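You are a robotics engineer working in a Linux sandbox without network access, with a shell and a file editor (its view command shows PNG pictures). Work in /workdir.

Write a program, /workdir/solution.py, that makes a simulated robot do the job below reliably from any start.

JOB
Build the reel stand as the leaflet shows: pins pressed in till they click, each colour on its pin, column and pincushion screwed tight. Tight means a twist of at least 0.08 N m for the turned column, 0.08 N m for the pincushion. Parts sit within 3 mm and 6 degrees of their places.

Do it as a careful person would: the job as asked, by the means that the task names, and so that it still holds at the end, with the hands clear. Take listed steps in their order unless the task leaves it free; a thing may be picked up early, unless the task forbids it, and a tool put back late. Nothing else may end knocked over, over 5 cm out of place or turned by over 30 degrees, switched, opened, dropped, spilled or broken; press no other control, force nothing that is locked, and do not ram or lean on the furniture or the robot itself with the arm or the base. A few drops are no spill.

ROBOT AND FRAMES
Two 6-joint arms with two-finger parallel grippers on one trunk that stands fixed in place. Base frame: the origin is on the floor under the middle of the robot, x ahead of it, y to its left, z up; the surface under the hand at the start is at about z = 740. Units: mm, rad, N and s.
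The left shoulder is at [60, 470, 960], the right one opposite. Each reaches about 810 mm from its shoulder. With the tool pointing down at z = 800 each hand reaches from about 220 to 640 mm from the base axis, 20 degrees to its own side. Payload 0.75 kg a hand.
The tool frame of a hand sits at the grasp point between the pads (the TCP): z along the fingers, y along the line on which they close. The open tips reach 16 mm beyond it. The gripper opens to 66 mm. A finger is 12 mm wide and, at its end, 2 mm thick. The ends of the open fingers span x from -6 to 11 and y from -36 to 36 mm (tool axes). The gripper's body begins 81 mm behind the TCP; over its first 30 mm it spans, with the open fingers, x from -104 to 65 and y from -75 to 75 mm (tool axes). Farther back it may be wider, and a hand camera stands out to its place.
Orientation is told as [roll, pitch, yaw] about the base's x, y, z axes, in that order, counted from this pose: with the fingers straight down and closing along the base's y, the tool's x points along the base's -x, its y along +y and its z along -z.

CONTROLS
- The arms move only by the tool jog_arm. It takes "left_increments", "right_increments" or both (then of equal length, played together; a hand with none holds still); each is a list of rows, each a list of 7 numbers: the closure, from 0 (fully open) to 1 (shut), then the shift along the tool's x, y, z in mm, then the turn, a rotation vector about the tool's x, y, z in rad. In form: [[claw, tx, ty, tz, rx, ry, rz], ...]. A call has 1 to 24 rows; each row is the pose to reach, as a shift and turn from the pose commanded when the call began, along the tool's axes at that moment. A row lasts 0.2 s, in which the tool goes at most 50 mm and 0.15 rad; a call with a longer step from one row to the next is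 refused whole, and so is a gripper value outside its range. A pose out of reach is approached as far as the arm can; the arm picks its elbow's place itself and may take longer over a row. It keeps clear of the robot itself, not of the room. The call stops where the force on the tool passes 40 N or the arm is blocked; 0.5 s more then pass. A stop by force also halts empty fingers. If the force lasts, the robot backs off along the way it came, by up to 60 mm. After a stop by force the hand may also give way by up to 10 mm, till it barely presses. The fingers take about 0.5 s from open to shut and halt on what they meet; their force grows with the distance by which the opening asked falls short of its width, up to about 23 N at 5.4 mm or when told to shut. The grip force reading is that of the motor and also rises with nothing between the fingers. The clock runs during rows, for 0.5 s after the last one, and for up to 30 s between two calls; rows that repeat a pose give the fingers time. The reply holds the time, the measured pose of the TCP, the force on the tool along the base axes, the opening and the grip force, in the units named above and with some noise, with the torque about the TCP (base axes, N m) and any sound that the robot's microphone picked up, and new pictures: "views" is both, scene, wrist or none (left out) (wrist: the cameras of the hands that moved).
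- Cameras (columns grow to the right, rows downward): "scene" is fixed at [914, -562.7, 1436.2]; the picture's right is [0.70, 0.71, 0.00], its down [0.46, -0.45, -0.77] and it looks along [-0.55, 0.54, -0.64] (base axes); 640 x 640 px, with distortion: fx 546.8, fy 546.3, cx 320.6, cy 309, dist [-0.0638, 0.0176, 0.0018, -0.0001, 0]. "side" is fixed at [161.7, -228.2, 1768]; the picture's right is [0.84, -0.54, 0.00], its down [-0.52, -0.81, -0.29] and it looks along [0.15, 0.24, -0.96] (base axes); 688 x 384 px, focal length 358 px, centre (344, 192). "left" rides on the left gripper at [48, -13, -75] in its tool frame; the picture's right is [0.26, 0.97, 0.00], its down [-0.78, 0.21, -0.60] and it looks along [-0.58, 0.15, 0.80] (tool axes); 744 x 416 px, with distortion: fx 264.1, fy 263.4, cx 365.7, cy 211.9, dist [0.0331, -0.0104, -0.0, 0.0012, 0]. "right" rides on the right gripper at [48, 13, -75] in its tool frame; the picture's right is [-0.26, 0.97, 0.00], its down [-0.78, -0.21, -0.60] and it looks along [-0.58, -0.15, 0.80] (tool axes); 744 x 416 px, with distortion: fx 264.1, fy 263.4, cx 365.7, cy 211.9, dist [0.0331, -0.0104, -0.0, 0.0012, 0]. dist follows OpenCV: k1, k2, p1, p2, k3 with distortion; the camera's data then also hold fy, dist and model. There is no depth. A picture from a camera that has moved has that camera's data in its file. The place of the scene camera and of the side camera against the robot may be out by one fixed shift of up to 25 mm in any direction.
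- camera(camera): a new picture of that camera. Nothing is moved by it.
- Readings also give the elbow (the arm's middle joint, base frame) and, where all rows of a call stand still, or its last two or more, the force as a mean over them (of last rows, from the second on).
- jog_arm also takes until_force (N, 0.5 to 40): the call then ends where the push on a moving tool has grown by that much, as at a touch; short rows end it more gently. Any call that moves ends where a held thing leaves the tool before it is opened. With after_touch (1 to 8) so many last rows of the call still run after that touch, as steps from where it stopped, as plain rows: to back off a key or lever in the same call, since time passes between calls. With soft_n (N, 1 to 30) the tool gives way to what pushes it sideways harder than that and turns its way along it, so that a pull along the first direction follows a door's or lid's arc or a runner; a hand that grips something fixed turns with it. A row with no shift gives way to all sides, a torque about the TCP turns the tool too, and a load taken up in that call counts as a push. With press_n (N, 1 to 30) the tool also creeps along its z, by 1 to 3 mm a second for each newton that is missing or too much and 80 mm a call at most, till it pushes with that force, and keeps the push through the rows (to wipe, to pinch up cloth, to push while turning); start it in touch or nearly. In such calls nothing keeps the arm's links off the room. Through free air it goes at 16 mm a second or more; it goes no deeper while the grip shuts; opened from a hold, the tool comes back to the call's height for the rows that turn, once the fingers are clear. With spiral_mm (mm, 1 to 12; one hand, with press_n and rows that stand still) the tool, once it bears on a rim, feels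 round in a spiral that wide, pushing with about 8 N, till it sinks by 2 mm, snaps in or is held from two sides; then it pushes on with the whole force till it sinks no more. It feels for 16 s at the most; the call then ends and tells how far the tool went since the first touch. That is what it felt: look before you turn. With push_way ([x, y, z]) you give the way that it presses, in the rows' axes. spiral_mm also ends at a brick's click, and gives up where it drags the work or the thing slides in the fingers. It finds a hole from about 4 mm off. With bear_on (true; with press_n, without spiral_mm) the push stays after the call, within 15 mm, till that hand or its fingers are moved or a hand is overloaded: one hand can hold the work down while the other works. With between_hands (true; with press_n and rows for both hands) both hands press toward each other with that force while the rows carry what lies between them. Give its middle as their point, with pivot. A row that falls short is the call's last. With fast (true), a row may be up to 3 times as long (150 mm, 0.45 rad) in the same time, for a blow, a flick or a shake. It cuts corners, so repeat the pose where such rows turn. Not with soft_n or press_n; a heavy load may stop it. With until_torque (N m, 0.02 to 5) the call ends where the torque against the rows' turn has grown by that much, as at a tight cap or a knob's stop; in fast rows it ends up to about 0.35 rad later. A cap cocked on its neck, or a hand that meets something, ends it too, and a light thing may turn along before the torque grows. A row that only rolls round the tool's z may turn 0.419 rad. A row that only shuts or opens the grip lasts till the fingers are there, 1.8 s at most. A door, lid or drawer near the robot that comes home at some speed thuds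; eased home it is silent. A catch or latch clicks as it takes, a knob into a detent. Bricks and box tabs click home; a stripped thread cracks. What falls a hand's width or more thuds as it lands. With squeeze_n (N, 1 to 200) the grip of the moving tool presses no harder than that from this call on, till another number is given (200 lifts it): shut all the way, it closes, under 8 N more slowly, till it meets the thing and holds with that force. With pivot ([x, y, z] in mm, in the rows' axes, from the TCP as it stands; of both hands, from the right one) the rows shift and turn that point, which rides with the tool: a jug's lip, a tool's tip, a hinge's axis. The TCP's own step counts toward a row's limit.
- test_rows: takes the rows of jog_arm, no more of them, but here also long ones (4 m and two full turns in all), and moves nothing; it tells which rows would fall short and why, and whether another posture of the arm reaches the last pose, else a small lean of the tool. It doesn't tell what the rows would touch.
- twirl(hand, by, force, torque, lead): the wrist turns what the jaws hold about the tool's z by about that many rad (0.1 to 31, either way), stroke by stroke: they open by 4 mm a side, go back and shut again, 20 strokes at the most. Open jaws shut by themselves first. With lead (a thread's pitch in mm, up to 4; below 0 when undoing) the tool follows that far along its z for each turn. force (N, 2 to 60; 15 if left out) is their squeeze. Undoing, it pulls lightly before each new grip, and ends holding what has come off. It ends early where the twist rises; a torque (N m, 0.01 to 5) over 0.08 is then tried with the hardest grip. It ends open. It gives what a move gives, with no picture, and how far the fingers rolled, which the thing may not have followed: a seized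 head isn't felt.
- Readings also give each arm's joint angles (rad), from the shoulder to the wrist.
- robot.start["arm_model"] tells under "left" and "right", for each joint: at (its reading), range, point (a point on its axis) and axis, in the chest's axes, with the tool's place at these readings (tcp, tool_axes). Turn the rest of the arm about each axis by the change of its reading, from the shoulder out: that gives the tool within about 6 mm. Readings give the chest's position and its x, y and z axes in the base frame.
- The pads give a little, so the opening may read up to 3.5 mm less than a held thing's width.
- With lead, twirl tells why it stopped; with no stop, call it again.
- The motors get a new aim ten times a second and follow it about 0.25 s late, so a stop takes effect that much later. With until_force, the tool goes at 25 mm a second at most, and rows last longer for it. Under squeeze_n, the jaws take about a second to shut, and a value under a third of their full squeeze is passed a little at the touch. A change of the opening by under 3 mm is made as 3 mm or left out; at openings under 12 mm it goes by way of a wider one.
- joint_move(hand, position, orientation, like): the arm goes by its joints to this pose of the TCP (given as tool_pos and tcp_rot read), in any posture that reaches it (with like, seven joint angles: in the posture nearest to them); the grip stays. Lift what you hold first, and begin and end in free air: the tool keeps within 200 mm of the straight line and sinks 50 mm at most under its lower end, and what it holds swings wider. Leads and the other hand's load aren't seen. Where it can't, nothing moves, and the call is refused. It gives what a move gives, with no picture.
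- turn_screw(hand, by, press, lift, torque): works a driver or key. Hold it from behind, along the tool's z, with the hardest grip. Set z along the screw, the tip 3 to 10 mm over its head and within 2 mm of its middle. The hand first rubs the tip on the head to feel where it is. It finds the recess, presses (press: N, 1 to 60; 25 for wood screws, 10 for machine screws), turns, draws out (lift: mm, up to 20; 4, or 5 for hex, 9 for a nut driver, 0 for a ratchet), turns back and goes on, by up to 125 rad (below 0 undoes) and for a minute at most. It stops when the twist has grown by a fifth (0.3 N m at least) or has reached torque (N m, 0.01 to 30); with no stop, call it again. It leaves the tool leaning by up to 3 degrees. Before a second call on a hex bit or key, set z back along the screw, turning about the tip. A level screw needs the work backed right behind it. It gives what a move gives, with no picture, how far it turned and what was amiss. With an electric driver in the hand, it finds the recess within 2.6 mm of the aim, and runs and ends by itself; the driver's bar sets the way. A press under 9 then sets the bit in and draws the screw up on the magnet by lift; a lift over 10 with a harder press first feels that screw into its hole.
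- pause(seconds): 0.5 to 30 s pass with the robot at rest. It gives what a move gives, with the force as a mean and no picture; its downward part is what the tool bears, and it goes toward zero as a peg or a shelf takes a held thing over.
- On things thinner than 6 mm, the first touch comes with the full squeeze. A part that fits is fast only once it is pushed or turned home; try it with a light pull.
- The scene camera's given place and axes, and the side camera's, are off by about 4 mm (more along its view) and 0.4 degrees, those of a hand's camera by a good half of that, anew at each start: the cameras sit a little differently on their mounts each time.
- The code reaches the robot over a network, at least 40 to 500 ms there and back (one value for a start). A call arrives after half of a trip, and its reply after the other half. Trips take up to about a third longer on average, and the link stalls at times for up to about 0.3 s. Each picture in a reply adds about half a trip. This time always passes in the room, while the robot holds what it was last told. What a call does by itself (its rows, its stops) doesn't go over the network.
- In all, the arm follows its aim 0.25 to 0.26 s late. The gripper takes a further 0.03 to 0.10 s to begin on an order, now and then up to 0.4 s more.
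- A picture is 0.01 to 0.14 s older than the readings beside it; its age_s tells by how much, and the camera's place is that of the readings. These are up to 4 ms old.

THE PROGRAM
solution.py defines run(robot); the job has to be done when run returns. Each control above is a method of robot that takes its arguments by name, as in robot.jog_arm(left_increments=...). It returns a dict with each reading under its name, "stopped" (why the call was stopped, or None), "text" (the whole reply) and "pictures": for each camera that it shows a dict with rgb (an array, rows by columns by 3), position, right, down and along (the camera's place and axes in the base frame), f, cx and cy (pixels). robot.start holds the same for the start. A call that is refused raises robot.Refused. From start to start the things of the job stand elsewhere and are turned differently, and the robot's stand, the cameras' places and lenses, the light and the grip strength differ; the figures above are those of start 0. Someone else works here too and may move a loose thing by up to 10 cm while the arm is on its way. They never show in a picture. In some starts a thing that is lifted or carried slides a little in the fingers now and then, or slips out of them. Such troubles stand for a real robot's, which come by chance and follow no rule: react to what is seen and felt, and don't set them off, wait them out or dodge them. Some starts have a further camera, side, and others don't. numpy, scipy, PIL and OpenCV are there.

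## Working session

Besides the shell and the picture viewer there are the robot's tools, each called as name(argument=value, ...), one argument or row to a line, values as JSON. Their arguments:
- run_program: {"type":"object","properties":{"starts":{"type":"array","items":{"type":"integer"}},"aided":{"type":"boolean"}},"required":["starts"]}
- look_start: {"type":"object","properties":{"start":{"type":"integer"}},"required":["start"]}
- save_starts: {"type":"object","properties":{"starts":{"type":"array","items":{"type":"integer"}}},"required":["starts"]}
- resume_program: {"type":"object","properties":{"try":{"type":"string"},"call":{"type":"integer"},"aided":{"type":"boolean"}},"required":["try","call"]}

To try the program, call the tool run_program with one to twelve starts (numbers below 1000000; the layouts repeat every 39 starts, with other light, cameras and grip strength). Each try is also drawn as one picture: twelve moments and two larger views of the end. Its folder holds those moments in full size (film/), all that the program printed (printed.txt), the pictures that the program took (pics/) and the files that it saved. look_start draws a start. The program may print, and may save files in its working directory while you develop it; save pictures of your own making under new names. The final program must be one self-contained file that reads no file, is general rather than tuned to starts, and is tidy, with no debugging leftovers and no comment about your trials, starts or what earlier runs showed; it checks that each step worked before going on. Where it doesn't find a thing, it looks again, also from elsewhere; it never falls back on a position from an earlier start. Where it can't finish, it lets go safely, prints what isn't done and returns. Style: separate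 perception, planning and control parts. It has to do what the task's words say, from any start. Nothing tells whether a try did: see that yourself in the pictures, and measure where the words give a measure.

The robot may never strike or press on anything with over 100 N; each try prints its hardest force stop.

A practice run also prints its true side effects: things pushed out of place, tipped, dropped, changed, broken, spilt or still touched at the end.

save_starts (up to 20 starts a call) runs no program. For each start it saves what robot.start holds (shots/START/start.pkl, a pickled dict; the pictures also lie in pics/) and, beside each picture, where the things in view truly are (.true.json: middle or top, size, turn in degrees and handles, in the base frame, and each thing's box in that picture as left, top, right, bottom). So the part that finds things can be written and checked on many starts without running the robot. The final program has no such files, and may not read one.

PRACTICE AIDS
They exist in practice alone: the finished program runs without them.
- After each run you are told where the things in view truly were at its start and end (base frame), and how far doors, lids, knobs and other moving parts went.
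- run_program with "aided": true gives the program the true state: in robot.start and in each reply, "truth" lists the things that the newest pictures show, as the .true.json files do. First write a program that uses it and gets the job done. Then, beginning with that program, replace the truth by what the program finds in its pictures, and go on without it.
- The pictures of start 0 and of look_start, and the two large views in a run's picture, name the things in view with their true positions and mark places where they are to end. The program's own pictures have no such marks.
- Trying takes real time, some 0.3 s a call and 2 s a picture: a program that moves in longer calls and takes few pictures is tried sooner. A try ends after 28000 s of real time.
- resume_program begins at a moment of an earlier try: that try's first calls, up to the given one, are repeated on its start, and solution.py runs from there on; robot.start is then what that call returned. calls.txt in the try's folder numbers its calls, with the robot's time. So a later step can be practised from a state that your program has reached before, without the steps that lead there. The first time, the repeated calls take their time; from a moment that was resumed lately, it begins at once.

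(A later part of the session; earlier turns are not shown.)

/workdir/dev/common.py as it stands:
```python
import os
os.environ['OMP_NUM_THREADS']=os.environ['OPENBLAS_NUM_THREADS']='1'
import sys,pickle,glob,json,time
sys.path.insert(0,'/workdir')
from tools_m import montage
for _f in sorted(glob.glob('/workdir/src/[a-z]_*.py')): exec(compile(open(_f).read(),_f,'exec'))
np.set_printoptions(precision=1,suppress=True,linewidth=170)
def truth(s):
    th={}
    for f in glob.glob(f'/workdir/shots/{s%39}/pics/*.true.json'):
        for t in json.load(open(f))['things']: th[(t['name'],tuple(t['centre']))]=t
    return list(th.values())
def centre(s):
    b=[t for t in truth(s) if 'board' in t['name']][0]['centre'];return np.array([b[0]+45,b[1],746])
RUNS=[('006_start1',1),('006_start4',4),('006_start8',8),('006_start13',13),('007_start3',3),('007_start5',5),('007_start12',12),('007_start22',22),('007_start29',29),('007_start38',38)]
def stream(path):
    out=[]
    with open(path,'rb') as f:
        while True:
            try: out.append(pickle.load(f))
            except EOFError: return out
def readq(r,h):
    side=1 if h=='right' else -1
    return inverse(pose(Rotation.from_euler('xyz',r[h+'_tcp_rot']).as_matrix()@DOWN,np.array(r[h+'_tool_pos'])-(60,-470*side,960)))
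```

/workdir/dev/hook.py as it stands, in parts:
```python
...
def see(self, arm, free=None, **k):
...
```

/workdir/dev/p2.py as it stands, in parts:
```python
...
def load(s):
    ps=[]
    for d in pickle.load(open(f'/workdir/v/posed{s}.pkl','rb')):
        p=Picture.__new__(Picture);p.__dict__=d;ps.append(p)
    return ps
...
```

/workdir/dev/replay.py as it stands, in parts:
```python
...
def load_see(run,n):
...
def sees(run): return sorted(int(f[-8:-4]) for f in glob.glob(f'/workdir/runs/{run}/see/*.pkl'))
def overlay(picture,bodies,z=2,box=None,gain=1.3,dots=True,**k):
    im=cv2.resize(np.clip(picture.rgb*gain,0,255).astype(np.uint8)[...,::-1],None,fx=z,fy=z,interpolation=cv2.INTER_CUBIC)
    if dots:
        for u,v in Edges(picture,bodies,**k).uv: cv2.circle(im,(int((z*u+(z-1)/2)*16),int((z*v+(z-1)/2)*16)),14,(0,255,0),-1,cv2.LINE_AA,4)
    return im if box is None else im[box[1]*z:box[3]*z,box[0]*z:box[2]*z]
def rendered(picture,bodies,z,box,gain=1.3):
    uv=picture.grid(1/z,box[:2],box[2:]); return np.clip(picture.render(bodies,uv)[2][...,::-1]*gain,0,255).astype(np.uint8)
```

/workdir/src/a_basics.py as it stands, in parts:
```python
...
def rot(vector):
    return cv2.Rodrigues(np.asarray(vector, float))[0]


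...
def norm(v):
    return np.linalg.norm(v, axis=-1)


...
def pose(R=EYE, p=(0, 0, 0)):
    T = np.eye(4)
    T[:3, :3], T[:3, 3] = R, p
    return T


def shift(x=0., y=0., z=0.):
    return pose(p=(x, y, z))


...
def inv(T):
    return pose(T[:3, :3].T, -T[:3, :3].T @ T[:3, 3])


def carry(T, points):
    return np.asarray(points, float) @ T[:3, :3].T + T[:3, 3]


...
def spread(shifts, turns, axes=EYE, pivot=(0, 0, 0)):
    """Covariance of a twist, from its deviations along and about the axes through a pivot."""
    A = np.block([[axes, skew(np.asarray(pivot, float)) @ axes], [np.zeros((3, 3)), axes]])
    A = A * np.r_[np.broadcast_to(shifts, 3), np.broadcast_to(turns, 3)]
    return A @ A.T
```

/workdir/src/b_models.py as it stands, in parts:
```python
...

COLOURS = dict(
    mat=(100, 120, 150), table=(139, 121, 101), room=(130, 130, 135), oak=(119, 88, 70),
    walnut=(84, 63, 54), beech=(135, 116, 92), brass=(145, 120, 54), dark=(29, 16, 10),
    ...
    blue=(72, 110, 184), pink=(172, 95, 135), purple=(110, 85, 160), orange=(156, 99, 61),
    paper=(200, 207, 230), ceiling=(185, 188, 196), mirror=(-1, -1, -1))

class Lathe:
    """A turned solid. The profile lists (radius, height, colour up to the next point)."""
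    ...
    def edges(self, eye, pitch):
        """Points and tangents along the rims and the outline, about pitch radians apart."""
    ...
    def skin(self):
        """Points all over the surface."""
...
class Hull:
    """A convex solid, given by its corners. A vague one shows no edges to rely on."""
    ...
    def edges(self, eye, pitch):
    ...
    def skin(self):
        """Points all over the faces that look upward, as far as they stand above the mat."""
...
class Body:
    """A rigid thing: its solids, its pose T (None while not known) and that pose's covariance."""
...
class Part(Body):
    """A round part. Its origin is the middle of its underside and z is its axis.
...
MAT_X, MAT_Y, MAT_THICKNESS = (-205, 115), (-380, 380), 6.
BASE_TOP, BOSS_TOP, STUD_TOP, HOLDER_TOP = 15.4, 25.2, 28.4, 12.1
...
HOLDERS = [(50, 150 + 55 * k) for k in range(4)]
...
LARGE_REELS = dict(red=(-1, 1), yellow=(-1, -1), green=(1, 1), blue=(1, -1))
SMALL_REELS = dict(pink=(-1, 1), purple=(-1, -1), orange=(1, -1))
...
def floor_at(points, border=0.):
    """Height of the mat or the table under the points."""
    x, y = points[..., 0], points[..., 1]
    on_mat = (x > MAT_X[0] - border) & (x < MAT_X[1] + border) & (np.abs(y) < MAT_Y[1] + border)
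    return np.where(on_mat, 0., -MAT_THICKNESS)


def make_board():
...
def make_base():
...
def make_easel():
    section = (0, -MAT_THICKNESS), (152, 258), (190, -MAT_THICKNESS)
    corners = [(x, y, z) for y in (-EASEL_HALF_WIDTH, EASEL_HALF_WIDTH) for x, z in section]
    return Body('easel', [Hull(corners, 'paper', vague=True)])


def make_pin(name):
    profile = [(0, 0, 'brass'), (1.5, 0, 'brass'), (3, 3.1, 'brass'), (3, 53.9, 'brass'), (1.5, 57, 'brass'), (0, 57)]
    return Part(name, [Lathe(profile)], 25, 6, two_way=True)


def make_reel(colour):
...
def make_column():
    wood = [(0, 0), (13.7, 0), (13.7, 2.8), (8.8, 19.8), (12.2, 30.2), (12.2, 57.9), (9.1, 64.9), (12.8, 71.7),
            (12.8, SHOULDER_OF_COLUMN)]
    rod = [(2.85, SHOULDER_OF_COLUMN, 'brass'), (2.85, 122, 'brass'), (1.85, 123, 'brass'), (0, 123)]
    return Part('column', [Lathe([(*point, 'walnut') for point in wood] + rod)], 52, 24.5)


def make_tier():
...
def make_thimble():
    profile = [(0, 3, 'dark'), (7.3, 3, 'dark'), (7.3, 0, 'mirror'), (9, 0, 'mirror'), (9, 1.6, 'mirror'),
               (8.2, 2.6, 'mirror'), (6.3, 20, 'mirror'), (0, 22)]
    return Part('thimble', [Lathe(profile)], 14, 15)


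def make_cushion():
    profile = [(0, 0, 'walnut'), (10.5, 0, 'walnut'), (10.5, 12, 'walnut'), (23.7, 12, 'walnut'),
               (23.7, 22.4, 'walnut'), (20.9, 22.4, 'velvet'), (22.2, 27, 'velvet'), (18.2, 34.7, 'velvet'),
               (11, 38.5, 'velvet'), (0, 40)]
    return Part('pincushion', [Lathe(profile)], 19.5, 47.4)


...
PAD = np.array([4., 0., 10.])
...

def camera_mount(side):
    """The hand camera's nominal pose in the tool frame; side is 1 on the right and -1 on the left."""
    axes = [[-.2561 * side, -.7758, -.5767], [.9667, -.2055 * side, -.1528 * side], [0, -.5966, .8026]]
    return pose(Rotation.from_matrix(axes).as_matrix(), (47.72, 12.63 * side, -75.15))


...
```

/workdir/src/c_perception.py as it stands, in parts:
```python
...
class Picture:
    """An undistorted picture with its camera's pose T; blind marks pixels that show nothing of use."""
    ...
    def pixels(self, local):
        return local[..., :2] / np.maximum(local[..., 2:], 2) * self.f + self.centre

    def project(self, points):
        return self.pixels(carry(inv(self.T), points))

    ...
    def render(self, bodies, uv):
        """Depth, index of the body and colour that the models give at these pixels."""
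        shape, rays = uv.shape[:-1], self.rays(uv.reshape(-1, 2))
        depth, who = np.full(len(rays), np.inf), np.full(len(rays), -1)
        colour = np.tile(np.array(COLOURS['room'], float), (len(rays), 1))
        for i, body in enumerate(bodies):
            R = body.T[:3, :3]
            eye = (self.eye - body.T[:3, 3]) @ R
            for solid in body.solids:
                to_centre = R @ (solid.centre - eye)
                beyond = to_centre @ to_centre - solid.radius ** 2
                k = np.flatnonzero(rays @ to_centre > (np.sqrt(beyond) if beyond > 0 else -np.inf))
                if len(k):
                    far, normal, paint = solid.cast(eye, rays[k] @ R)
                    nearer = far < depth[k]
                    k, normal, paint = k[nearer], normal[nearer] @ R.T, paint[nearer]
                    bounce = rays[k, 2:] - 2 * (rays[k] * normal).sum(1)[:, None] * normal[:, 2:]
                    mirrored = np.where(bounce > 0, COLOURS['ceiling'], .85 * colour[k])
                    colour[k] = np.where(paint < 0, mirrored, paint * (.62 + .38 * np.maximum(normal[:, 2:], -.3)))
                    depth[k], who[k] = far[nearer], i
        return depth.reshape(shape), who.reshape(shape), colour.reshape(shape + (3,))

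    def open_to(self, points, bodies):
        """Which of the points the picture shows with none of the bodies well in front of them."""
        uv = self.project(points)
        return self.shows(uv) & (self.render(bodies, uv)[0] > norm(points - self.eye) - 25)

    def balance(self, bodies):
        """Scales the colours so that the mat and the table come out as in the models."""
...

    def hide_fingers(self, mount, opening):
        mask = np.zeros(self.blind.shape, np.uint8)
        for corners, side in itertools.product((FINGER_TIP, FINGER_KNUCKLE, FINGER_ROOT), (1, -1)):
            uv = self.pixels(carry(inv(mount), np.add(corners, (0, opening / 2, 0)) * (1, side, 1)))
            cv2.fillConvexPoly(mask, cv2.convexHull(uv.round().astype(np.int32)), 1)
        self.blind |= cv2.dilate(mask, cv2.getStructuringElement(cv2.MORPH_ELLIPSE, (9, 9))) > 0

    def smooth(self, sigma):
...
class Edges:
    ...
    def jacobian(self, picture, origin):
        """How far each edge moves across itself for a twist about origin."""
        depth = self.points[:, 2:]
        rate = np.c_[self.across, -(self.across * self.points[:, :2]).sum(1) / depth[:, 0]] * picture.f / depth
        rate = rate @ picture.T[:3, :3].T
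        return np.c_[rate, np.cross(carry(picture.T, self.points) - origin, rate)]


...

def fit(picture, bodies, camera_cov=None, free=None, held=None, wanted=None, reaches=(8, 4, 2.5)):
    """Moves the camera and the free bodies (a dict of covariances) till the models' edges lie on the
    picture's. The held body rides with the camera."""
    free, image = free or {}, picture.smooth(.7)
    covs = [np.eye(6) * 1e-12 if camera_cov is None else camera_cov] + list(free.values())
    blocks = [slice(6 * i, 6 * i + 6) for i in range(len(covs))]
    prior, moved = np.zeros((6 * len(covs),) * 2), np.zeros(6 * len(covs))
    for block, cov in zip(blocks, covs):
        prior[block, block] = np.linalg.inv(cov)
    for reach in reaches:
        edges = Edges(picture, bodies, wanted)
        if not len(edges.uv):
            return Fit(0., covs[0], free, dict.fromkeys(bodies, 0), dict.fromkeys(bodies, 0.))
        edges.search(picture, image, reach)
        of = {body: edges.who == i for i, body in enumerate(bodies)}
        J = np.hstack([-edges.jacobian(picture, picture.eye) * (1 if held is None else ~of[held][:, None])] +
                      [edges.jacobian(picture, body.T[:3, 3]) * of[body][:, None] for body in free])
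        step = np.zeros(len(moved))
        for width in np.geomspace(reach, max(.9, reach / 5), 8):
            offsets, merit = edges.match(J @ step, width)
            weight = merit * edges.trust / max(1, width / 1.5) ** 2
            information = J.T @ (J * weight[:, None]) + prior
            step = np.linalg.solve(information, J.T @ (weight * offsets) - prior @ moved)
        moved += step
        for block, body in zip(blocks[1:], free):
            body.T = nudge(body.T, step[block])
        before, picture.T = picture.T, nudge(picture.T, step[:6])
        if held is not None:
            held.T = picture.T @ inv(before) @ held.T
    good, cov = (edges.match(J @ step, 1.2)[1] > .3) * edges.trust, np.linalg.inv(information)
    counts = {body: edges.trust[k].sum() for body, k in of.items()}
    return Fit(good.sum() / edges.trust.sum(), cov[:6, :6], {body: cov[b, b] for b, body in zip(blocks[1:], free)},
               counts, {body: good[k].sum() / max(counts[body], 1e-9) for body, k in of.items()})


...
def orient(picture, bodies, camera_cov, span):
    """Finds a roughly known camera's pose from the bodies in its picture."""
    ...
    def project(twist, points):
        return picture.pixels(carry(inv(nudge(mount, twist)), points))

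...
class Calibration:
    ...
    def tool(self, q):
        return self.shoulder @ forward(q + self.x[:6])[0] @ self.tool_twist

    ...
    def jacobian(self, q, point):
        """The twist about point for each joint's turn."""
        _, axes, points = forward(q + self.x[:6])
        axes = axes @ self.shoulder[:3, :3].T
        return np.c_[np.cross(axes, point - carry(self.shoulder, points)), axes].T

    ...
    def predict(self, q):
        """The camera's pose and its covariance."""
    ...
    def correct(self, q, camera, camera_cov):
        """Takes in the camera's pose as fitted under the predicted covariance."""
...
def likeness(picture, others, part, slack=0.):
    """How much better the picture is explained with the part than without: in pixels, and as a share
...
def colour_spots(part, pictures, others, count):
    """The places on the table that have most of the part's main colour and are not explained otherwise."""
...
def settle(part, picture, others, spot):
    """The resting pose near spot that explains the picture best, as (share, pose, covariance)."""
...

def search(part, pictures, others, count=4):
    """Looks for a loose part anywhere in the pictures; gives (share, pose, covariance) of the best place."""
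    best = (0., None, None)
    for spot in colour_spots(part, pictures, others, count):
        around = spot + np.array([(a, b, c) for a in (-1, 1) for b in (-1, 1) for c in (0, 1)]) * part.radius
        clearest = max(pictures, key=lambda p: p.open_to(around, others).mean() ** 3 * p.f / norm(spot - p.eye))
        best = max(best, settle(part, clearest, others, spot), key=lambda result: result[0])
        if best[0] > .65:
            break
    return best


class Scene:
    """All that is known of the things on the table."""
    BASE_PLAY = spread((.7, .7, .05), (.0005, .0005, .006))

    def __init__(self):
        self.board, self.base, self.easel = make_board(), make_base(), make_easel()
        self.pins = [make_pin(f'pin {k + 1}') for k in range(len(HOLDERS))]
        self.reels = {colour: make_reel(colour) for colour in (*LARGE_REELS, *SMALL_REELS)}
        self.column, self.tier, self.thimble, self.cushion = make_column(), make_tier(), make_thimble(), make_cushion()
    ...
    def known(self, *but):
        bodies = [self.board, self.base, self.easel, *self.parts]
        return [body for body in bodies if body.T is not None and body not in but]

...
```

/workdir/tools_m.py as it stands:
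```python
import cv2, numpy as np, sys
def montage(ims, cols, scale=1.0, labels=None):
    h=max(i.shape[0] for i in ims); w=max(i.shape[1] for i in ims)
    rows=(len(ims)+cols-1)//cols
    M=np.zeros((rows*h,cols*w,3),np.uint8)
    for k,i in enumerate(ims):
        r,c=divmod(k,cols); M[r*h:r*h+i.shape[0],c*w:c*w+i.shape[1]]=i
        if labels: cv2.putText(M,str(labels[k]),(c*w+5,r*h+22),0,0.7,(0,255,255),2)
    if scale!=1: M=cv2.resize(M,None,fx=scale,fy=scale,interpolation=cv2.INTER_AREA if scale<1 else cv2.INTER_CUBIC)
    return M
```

```bash
cd /workdir; python - <<'P'
exec(open('dev/common.py').read())
for t in truth(3): print({k:v for k,v in t.items() if k not in('box',)})
P
```

```text
{'name': 'large reel', 'centre': [401.0, 274.0, 767.0], 'size': [34.0, 34.0, 42.0], 'yaw': -43.0, 'tilt': 0, 'foot_top_z': [746.0, 788.0]}
{'name': 'large reel', 'centre': [375.0, 179.0, 767.0], 'size': [34.0, 34.0, 42.0], 'yaw': -95.0, 'tilt': 0, 'foot_top_z': [746.0, 788.0]}
{'name': 'large reel', 'centre': [490.0, 64.0, 767.0], 'size': [34.0, 34.0, 42.0], 'yaw': 2.0, 'tilt': 0, 'foot_top_z': [746.0, 788.0]}
{'name': 'large reel', 'centre': [290.0, 265.0, 767.0], 'size': [34.0, 34.0, 42.0], 'yaw': -63.0, 'tilt': 0, 'foot_top_z': [746.0, 788.0]}
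{'name': 'small reel', 'centre': [435.0, -296.0, 760.0], 'size': [23.0, 23.0, 28.0], 'yaw': -36.0, 'tilt': 0, 'foot_top_z': [746.0, 774.0]}
{'name': 'small reel', 'centre': [273.0, -403.0, 756.0], 'size': [23.0, 23.0, 28.0], 'yaw': 88.0, 'tilt': 17, 'foot_top_z': [739.0, 774.0]}
{'name': 'small reel', 'centre': [265.0, -154.0, 751.0], 'size': [23.0, 23.0, 28.0], 'yaw': -98.0, 'tilt': 90, 'foot_top_z': [736.0, 766.0]}
{'name': 'upper tier', 'centre': [362.0, -413.0, 765.0], 'size': [102.0, 102.0, 38.0], 'yaw': 8.0, 'tilt': 0, 'foot_top_z': [746.0, 784.0]}
{'name': 'silver thimble', 'centre': [315.0, 20.0, 757.0], 'size': [18.0, 18.0, 22.0], 'yaw': -19.0, 'tilt': 0, 'foot_top_z': [746.0, 768.0]}
{'name': 'reel pin', 'centre': [543.0, 225.0, 774.0], 'size': [6.0, 6.0, 57.0], 'yaw': -90.0, 'tilt': 0, 'foot_top_z': [746.0, 803.0]}
{'name': 'reel pin', 'centre': [543.0, 170.0, 774.0], 'size': [6.0, 6.0, 57.0], 'yaw': -90.0, 'tilt': 0, 'foot_top_z': [746.0, 803.0]}
{'name': 'reel pin', 'centre': [543.0, 115.0, 774.0], 'size': [6.0, 6.0, 57.0], 'yaw': -90.0, 'tilt': 0, 'foot_top_z': [746.0, 803.0]}
{'name': 'reel pin', 'centre': [543.0, 60.0, 774.0], 'size': [6.0, 6.0, 57.0], 'yaw': -90.0, 'tilt': 0, 'foot_top_z': [746.0, 803.0]}
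{'name': 'turned column', 'centre': [548.0, -230.0, 807.0], 'size': [26.0, 26.0, 123.0], 'yaw': -90.0, 'tilt': 0, 'foot_top_z': [746.0, 869.0]}
{'name': 'pincushion', 'centre': [376.0, -63.0, 766.0], 'size': [48.0, 48.0, 40.0], 'yaw': 177.0, 'tilt': 0, 'foot_top_z': [746.0, 786.0]}
{'name': 'stand parts board', 'centre': [448.0, -90.0, 749.0], 'size': [760.0, 320.0, 18.0], 'yaw': -90.0, 'tilt': 0, 'foot_top_z': [740.0, 758.0]}
```

```bash
cd /workdir; cat > dev/r2.py <<'P'
exec(open('/workdir/dev/replay.py').read())
ims=[]
for run,n in (('013_start12',18),('013_start12',28),('013_start90',18),('013_start51',19)):
    try: sc,a,free=load_see(run,n)
    except Exception as e: print(run,n,e, sees(run)); continue
    pic,r=sc.see(a,free)
    c=pic.project(a.load.middle).astype(int); bx=(c[0]-60,c[1]-90,c[0]+60,c[1]+70)
    ims.append(overlay(pic,sc.known(),z=4,box=bx,dots=False,gain=1.5))
cv2.imwrite('v/a.png',montage(ims,4))
P
python dev/r2.py
```

```text
(no output)
```

View /workdir/v/a.png

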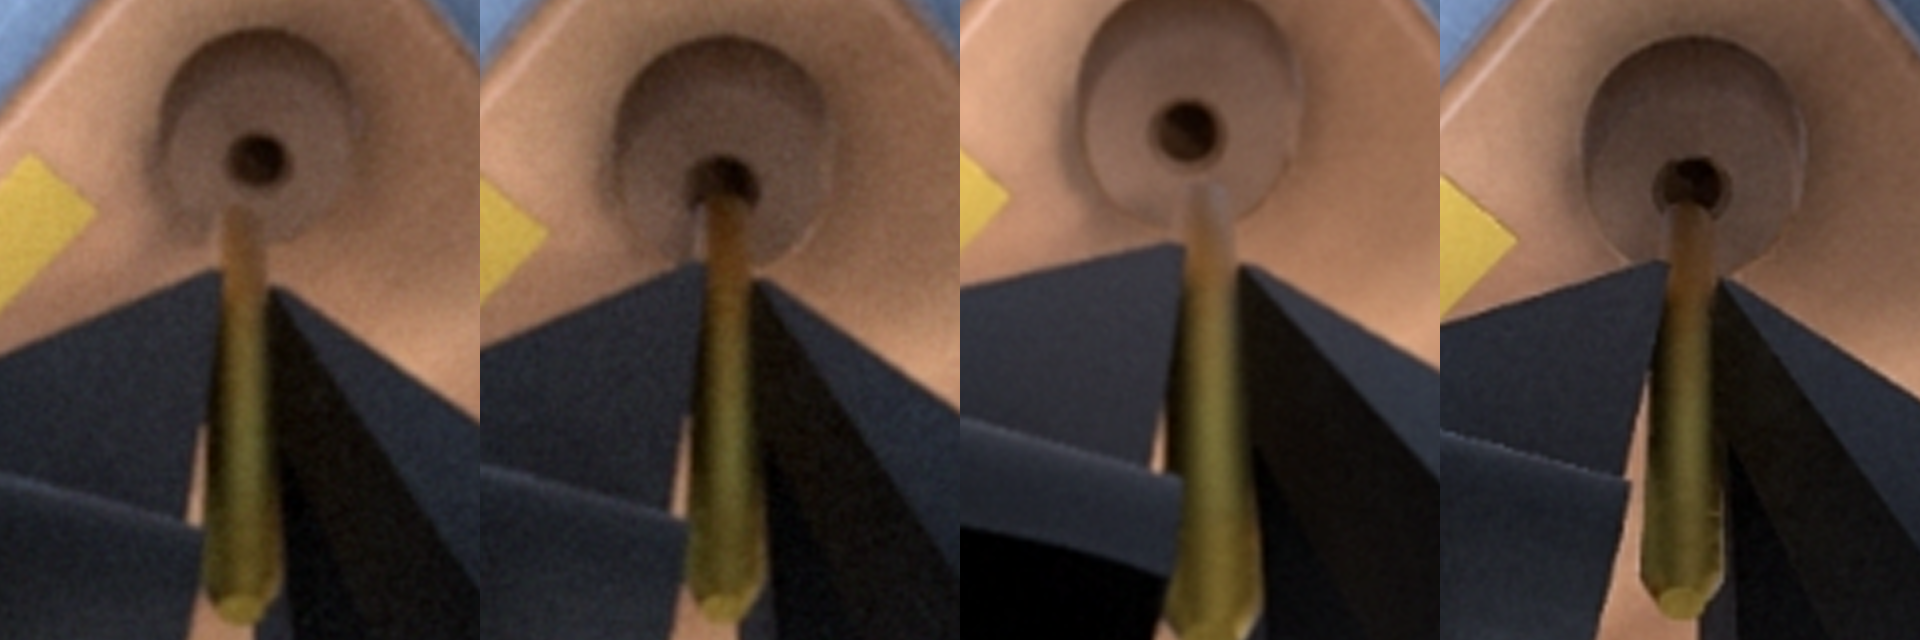

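```bash
cd /workdir; cp -r src v/src_before_ctx3; python - <<'P'
import re
p='src/b_models.py'; s=open(p).read()
s=s.replace("""COLOURS = dict(
""","""# A colour below zero is the tint of a mirror.
COLOURS = dict(
""")
s=s.replace("paper=(200, 207, 230), ceiling=(185, 188, 196), mirror=(-1, -1, -1))",
 "paper=(200, 207, 230), ceiling=(185, 188, 196), finger=(24, 24, 26), silver=(-1, -1, -1), polished=(-.95, -.75, -.3))")
s=s.replace("'mirror'","'silver'")
s=s.replace("""    profile = [(0, 0, 'brass'), (1.5, 0, 'brass'), (3, 3.1, 'brass'), (3, 53.9, 'brass'), (1.5, 57, 'brass'), (0, 57)]
    return Part(name, [Lathe(profile)], 25, 6, two_way=True)""",
"""    profile = [(0, 0, 'polished'), (2.3, 0, 'polished'), (3, .7, 'polished'), (3, 53.9, 'brass'), (1.5, 57, 'brass'),
               (0, 57)]
    return Part(name, [Lathe(profile)], 25, 6)""")
s=s.replace("""def camera_mount(side):""","""def make_fingers(opening, tool):
    return Body('fingers', [Hull(np.add(corners, (0, opening / 2, 0)) * (1, side, 1), 'finger', vague=True)
                            for corners in (FINGER_TIP, FINGER_KNUCKLE, FINGER_ROOT) for side in (1, -1)], tool)


def camera_mount(side):""")
open(p,'w').write(s)
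p='src/c_perception.py'; s=open(p).read()
s=s.replace("colour[k] = np.where(paint < 0, mirrored, paint *","colour[k] = np.where(paint < 0, -paint * mirrored, paint *")
open(p,'w').write(s)
P
cat > dev/r2.py <<'P'
exec(open('/workdir/dev/replay.py').read())
ims=[];rs=[]
for run,n in (('013_start12',18),('013_start12',28),('013_start90',18),('013_start51',19)):
    sc,a,free=load_see(run,n)
    pic,r=sc.see(a,{})
    c=pic.project(a.load.middle).astype(int); bx=(c[0]-50,c[1]-80,c[0]+50,c[1]+85)
    ims.append(overlay(pic,sc.known(),z=4,box=bx,dots=False,gain=1.5))
    rs.append(rendered(pic,sc.known()+[make_fingers(a.opening+1.2,a.tool)],4,bx,1.5))
cv2.imwrite('v/a.png',montage(ims+rs,4,.8))
P
python dev/r2.py
```

```text
(no output)
```

View /workdir/v/a.png

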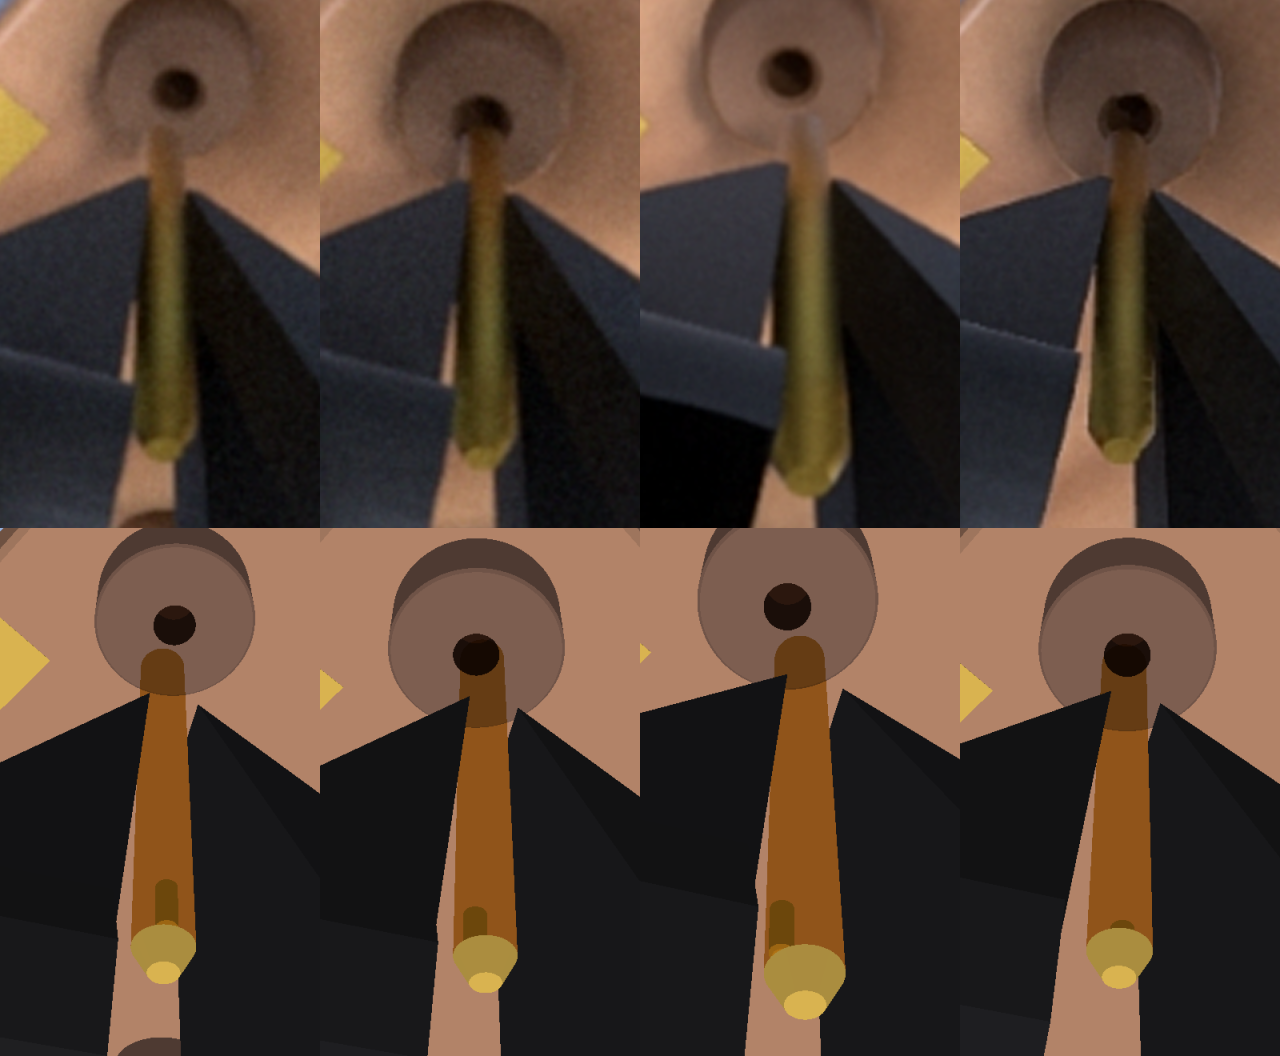

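```bash
cd /workdir; python - <<'P'
p='src/b_models.py'; s=open(p).read()
s=s.replace("# A colour below zero is the tint of a mirror.\n","")
s=s.replace("silver=(-1, -1, -1), polished=(-.95, -.75, -.3))","polished=(100, 80, 34),\n    mirror=(-1, -1, -1))")
s=s.replace("'silver'","'mirror'")
s=s.replace("""    profile = [(0, 0, 'polished'), (2.3, 0, 'polished'), (3, .7, 'polished'), (3, 53.9, 'brass'), (1.5, 57, 'brass'),
               (0, 57)]
    return Part(name, [Lathe(profile)], 25, 6)""","""    profile = [(0, 0), (2.3, 0), (3, .7), (3, 53.9), (1.5, 57), (0, 57)]
    return Part(name, [Lathe([(*point, 'polished') for point in profile])], 25, 6)""")
s=s.replace('''    """Height of the mat or the table under the points."""
    x, y = points[..., 0], points[..., 1]
    on_mat = (x > MAT_X[0] - border) & (x < MAT_X[1] + border) & (np.abs(y) < MAT_Y[1] + border)
    return np.where(on_mat, 0., -MAT_THICKNESS)''','''    """Height of the stand's base, the mat or the table under the points."""
    x, y = points[..., 0], points[..., 1]
    on_mat = (x > MAT_X[0] - border) & (x < MAT_X[1] + border) & (np.abs(y) < MAT_Y[1] + border)
    on_base = np.maximum(np.abs(x), np.abs(y)) < 70 + border
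    return np.where(on_base, BASE_TOP, np.where(on_mat, 0., -MAT_THICKNESS))''')
open(p,'w').write(s)

p='src/c_perception.py'; s=open(p).read()
s=s.replace("-paint * mirrored","mirrored")
s=s.replace('''    def hide_fingers(self, mount, opening):
        mask = np.zeros(self.blind.shape, np.uint8)
        for corners, side in itertools.product((FINGER_TIP, FINGER_KNUCKLE, FINGER_ROOT), (1, -1)):
            uv = self.pixels(carry(inv(mount), np.add(corners, (0, opening / 2, 0)) * (1, side, 1)))
            cv2.fillConvexPoly(mask, cv2.convexHull(uv.round().astype(np.int32)), 1)
        self.blind |= cv2.dilate(mask, cv2.getStructuringElement(cv2.MORPH_ELLIPSE, (9, 9))) > 0
''','''    def outline(self, points, margin):
        """The pixels within margin of the points' convex outline."""
        mask = np.zeros(self.blind.shape, np.uint8)
        cv2.fillConvexPoly(mask, cv2.convexHull(self.project(points).round().astype(np.int32)), 1)
        return cv2.dilate(mask, cv2.getStructuringElement(cv2.MORPH_ELLIPSE, (2 * margin + 1,) * 2)) > 0

    def hide(self, fingers, load=None):
        """Makes the picture blind to the fingers, but not to the top of a slim load between them."""
        hidden = np.any([self.outline(carry(fingers.T, hull.corners), 4) for hull in fingers.solids], axis=0)
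        if load and load.radius < 5:
            hidden &= ~self.outline(carry(load.T, load.skin[load.skin[:, 2] > load.height - 1]), 6)
        self.blind |= hidden
''')
s=s.replace("def fit(picture, bodies, camera_cov=None, free=None, held=None, wanted=None, reaches=(8, 4, 2.5)):","def fit(picture, bodies, camera_cov=None, free=None, riders=(), wanted=None, reaches=(8, 4, 2.5)):")
s=s.replace("picture's. The held body rides with the camera.","picture's. The riders move with the camera.")
s=s.replace("""        J = np.hstack([-edges.jacobian(picture, picture.eye) * (1 if held is None else ~of[held][:, None])] +""",
"""        standing = ~np.isin(edges.who, [bodies.index(body) for body in riders])
        J = np.hstack([-edges.jacobian(picture, picture.eye) * standing[:, None]] +""")
s=s.replace("""        if held is not None:
            held.T = picture.T @ inv(before) @ held.T
""","""        for body in riders:
            body.T = picture.T @ inv(before) @ body.T
""")
s=s[:s.index('class Scene:')]+'''def agreement(part, pictures, others):
    """How well the pictures that show its place bear the part out there, as a mean share."""
    T, total, weights = part.T, 0., .3
    for picture in pictures:
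        part.T = T
        seen = picture.open_to(carry(T, part.skin[::5]), others).mean() > .6 and likeness(picture, others, part, 7)
        if seen:
            weight = np.sqrt(picture.f / norm(part.middle - picture.eye))
            total, weights = total + weight * np.clip(seen[1], -.3, .8), weights + weight
    part.T = T
    return total / weights


def search(part, pictures, others, count=5):
    """Looks for a loose part anywhere in the pictures; gives (share, pose, covariance) of the best place."""
    best = (0., None, None)
    for spot in colour_spots(part, pictures, others, count):
        around = spot + np.array([(a, b, c) for a in (-1, 1) for b in (-1, 1) for c in (0, 1)]) * part.radius
        clearest = max(pictures, key=lambda p: p.open_to(around, others).mean() ** 3 * p.f / norm(spot - p.eye))
        share, part.T, cov = settle(part, clearest, others, spot)
        if part.T is not None:
            best = max(best, ((share + agreement(part, pictures, others)) / 2, part.T, cov), key=lambda r: r[0])
        if best[0] > .6:
            break
    return best


def find_slipped(picture, bodies, load, tool):
    """Moves a held part to where the picture shows it, after it has slid or swung in the fingers."""
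    pad, across, start, results = carry(tool, PAD), tool[:3, 1], load.T, []
    for slide, angle in itertools.product((0, 4, 8, 13, -4), (0, .12, -.12, .3, -.3, .55, -.55)):
        load.T = shift(*pad) @ pose(rot(across * angle)) @ shift(*-pad) @ start @ shift(z=-slide)
        cov = spread((2, .3, 2), (.02, .08, .02), tool[:3, :3], pad - load.T[:3, 3])
        result = fit(picture, bodies, free={load: cov}, wanted=[load], reaches=(7, 3))
        results.append((result.qualities[load] - .004 * abs(slide) - .1 * abs(angle), load.T))
        if results[-1][0] > .7:
            break
    quality, load.T = max(results, key=lambda result: result[0])
    return quality


class Scene:
    """All that is known of the things on the table. fitted tells what each built-in part rides on, and how."""
    BASE_PLAY = spread((.7, .7, .05), (.0005, .0005, .006))

    def __init__(self):
        self.board, self.base, self.easel = make_board(), make_base(), make_easel()
        self.pins = [make_pin(f'pin {k + 1}') for k in range(len(HOLDERS))]
        self.reels = {colour: make_reel(colour) for colour in (*LARGE_REELS, *SMALL_REELS)}
        self.column, self.tier, self.thimble, self.cushion = make_column(), make_tier(), make_thimble(), make_cushion()
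        self.parts = [*self.pins, self.tier, self.cushion, self.column, *self.reels.values(), self.thimble]
        self.fitted = {}

    def known(self, *but):
        bodies = [self.board, self.base, self.easel, *self.parts]
        return [body for body in bodies if body.T is not None and body not in but]

    def fix(self, part, holder):
        self.fitted[part] = holder, inv(holder.T) @ part.T

    def see(self, arm, free=None):
        """Takes in the hand's newest picture: corrects the arm's calibration, the base and the free
        parts (a dict of covariances). Gives the picture and the fit."""
        picture, calibration, free = Picture(arm.reply['pictures'][arm.name]), arm.calibration, free or {}
        picture.T, cov = calibration.predict(arm.q)
        riders = [make_fingers(arm.opening + (1.2 if arm.load else 0), arm.tool)]
        if arm.load:
            arm.load.T = arm.tool @ arm.in_hand
            riders.append(arm.load)
        picture.hide(*riders)
        landmarks, doubt = [self.board, self.base], np.sqrt(np.trace(cov[3:, 3:]))
        if doubt > .035:
            orient(picture, landmarks, cov, min(2 * doubt, .2))
        picture.balance(self.known())
        result = fit(picture, self.known() + riders[:1], cov, {self.base: self.BASE_PLAY, **free}, riders,
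                     landmarks + list(free))
        if result.quality > .3:
            calibration.correct(arm.q, picture.T, result.camera_cov)
        if arm.load:
            arm.in_hand = inv(riders[0].T) @ arm.load.T
        for part in free:
            part.cov = result.covs[part]
        for part, (holder, local) in self.fitted.items():
            if part in free:
                self.fix(part, holder)
            else:
                part.T = holder.T @ local
        return picture, result
'''
s=s.replace('''def search(part, pictures, others, count=4):
    """Looks for a loose part anywhere in the pictures; gives (share, pose, covariance) of the best place."""
    best = (0., None, None)
    for spot in colour_spots(part, pictures, others, count):
        around = spot + np.array([(a, b, c) for a in (-1, 1) for b in (-1, 1) for c in (0, 1)]) * part.radius
        clearest = max(pictures, key=lambda p: p.open_to(around, others).mean() ** 3 * p.f / norm(spot - p.eye))
        best = max(best, settle(part, clearest, others, spot), key=lambda result: result[0])
        if best[0] > .65:
            break
    return best


''','')
open(p,'w').write(s)
P
cat > dev/r3.py <<'P'
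exec(open('/workdir/dev/replay.py').read())
np.set_printoptions(precision=2)
for run in ('013_start12','013_start51','013_start90'):
    prev=None
    for n in sees(run):
        sc,a,free=load_see(run,n)
        if not a.load: prev=None; continue
        if prev is not None: a.in_hand=prev
        a.load.T=a.tool@a.in_hand
        slip=spread((.25,.25,.25),(.01,.03,.01),a.tool[:3,:3],carry(a.tool,PAD)-a.load.T[:3,3])
        t0=time.time(); pic,r=sc.see(a,{a.load:slip}); prev=a.in_hand
        print(run,n,f'q{r.qualities[a.load]:.2f} n{r.counts[a.load]:.0f}','bottom',a.in_hand[:3,3],'top',carry(a.in_hand,(0,0,57)),f'{time.time()-t0:.2f}')
P
python dev/r3.py
```

```text
013_start12 18 q0.55 n28 bottom [ 7.26 -0.19 33.85] top [  1.53   0.07 -22.86] 0.10
013_start12 19 q0.74 n29 bottom [ 6.99 -0.46 33.82] top [  1.63   0.09 -22.92] 0.10
013_start12 20 q0.69 n28 bottom [ 6.68 -0.57 33.76] top [  1.71   0.08 -23.02] 0.10
013_start12 26 q0.70 n28 bottom [ 6.92 -0.54 33.63] top [  1.14   0.2  -23.07] 0.10
013_start12 27 q0.69 n28 bottom [ 6.73 -0.79 33.61] top [  1.18   0.21 -23.11] 0.10
013_start12 28 q0.68 n30 bottom [ 6.73 -0.81 33.6 ] top [  1.16   0.2  -23.12] 0.10
013_start12 34 q0.69 n28 bottom [ 6.92 -0.64 33.61] top [  1.07   0.18 -23.09] 0.10
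013_start12 35 q0.70 n28 bottom [ 6.91 -0.62 33.6 ] top [  1.07   0.15 -23.09] 0.10
013_start12 36 q0.73 n28 bottom [ 6.97 -0.48 33.6 ] top [  1.07   0.15 -23.09] 0.10
013_start12 40 q0.74 n29 bottom [ 7.32 -0.61 33.48] top [  0.36   0.14 -23.09] 0.10
013_start12 46 q0.06 n15 bottom [ 7.46 -0.61 33.44] top [  0.14   0.13 -23.08] 0.09
013_start12 63 q0.32 n30 bottom [12.3  -0.19 33.76] top [ -6.18   0.02 -20.16] 0.10
013_start12 64 q0.26 n31 bottom [12.14 -0.04 33.84] top [ -5.92   0.02 -20.22] 0.09
013_start12 65 q0.22 n30 bottom [12.37 -0.   33.77] top [ -6.18  -0.02 -20.12] 0.09
013_start12 70 q0.57 n19 bottom [12.58 -0.07 33.66] top [ -6.52   0.07 -20.05] 0.09
013_start12 76 q0.72 n17 bottom [12.82 -0.09 33.42] top [ -6.96   0.71 -20.03] 0.09
013_start51 18 q0.72 n34 bottom [ 5.7   0.12 34.79] top [  0.52   0.22 -21.97] 0.10
013_start51 19 q0.81 n34 bottom [ 5.73  0.19 34.79] top [  0.52   0.25 -21.97] 0.10
013_start51 20 q0.72 n34 bottom [ 5.8  0.3 34.8] top [  0.49   0.26 -21.95] 0.10
013_start51 26 q0.60 n38 bottom [ 7.79  0.2  34.45] top [ -2.44   0.27 -21.62] 0.10
013_start51 27 q0.81 n35 bottom [ 7.73  0.16 34.4 ] top [ -2.56   0.28 -21.66] 0.10
013_start51 28 q0.76 n36 bottom [ 7.69  0.16 34.39] top [ -2.56   0.29 -21.68] 0.10
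013_start51 34 q0.70 n36 bottom [ 7.65  0.09 34.39] top [ -2.57   0.34 -21.69] 0.10
013_start51 35 q0.82 n36 bottom [ 7.63  0.1  34.37] top [ -2.62   0.37 -21.7 ] 0.10
013_start51 36 q0.79 n36 bottom [ 7.58  0.16 34.35] top [ -2.63   0.35 -21.73] 0.10
013_start51 42 q0.75 n35 bottom [ 7.81  0.18 34.33] top [ -2.86   0.31 -21.66] 0.10
013_start90 18 q0.45 n30 bottom [ 6.97 -0.08 33.41] top [  1.39   0.32 -23.32] 0.10
013_start90 19 q0.48 n30 bottom [ 6.72  0.03 33.34] top [  1.5    0.33 -23.42] 0.10
013_start90 20 q0.36 n28 bottom [ 6.83 -0.02 33.36] top [  1.6    0.43 -23.4 ] 0.10
013_start90 26 q0.45 n32 bottom [ 6.93  0.01 33.32] top [  1.47   0.4  -23.42] 0.10
013_start90 27 q0.48 n32 bottom [ 6.69  0.03 33.26] top [  1.57   0.38 -23.51] 0.10
013_start90 28 q0.36 n29 bottom [ 6.63 -0.12 33.25] top [  1.66   0.42 -23.53] 0.10
013_start90 32 q0.46 n29 bottom [ 6.6  -0.09 33.21] top [  1.61   0.33 -23.57] 0.10
013_start90 33 q0.59 n28 bottom [ 6.56 -0.04 33.16] top [  1.62   0.29 -23.62] 0.10
013_start90 34 q0.48 n30 bottom [ 6.8   0.08 33.17] top [  1.59   0.33 -23.59] 0.10
013_start90 40 q0.52 n30 bottom [ 6.74  0.12 33.14] top [  1.66   0.32 -23.63] 0.10
013_start90 58 q0.24 n32 bottom [12.56  0.05 33.97] top [ -6.9    0.13 -19.61] 0.08
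013_start90 59 q0.21 n32 bottom [12.46  0.16 33.91] top [ -6.97   0.19 -19.68] 0.08
013_start90 60 q0.21 n32 bottom [12.43  0.2  33.89] top [ -6.98   0.2  -19.7 ] 0.08
013_start90 66 q0.22 n32 bottom [12.79  0.29 33.78] top [ -7.34   0.18 -19.55] 0.08
013_start90 67 q0.15 n33 bottom [13.81  0.32 33.49] top [ -8.26   0.26 -19.06] 0.08
013_start90 68 q0.21 n33 bottom [13.95  0.36 33.44] top [ -8.38   0.3  -19.  ] 0.08
013_start90 74 q0.22 n32 bottom [13.68  0.08 33.56] top [ -8.12   0.31 -19.11] 0.08
013_start90 75 q0.09 n32 bottom [13.41 -0.18 33.66] top [ -7.83   0.4  -19.23] 0.08
013_start90 76 q0.15 n32 bottom [13.11  0.04 33.79] top [ -7.44   0.42 -19.38] 0.08
013_start90 82 q0.23 n22 bottom [12.96 -0.12 33.87] top [ -7.26   0.34 -19.42] 0.08
```

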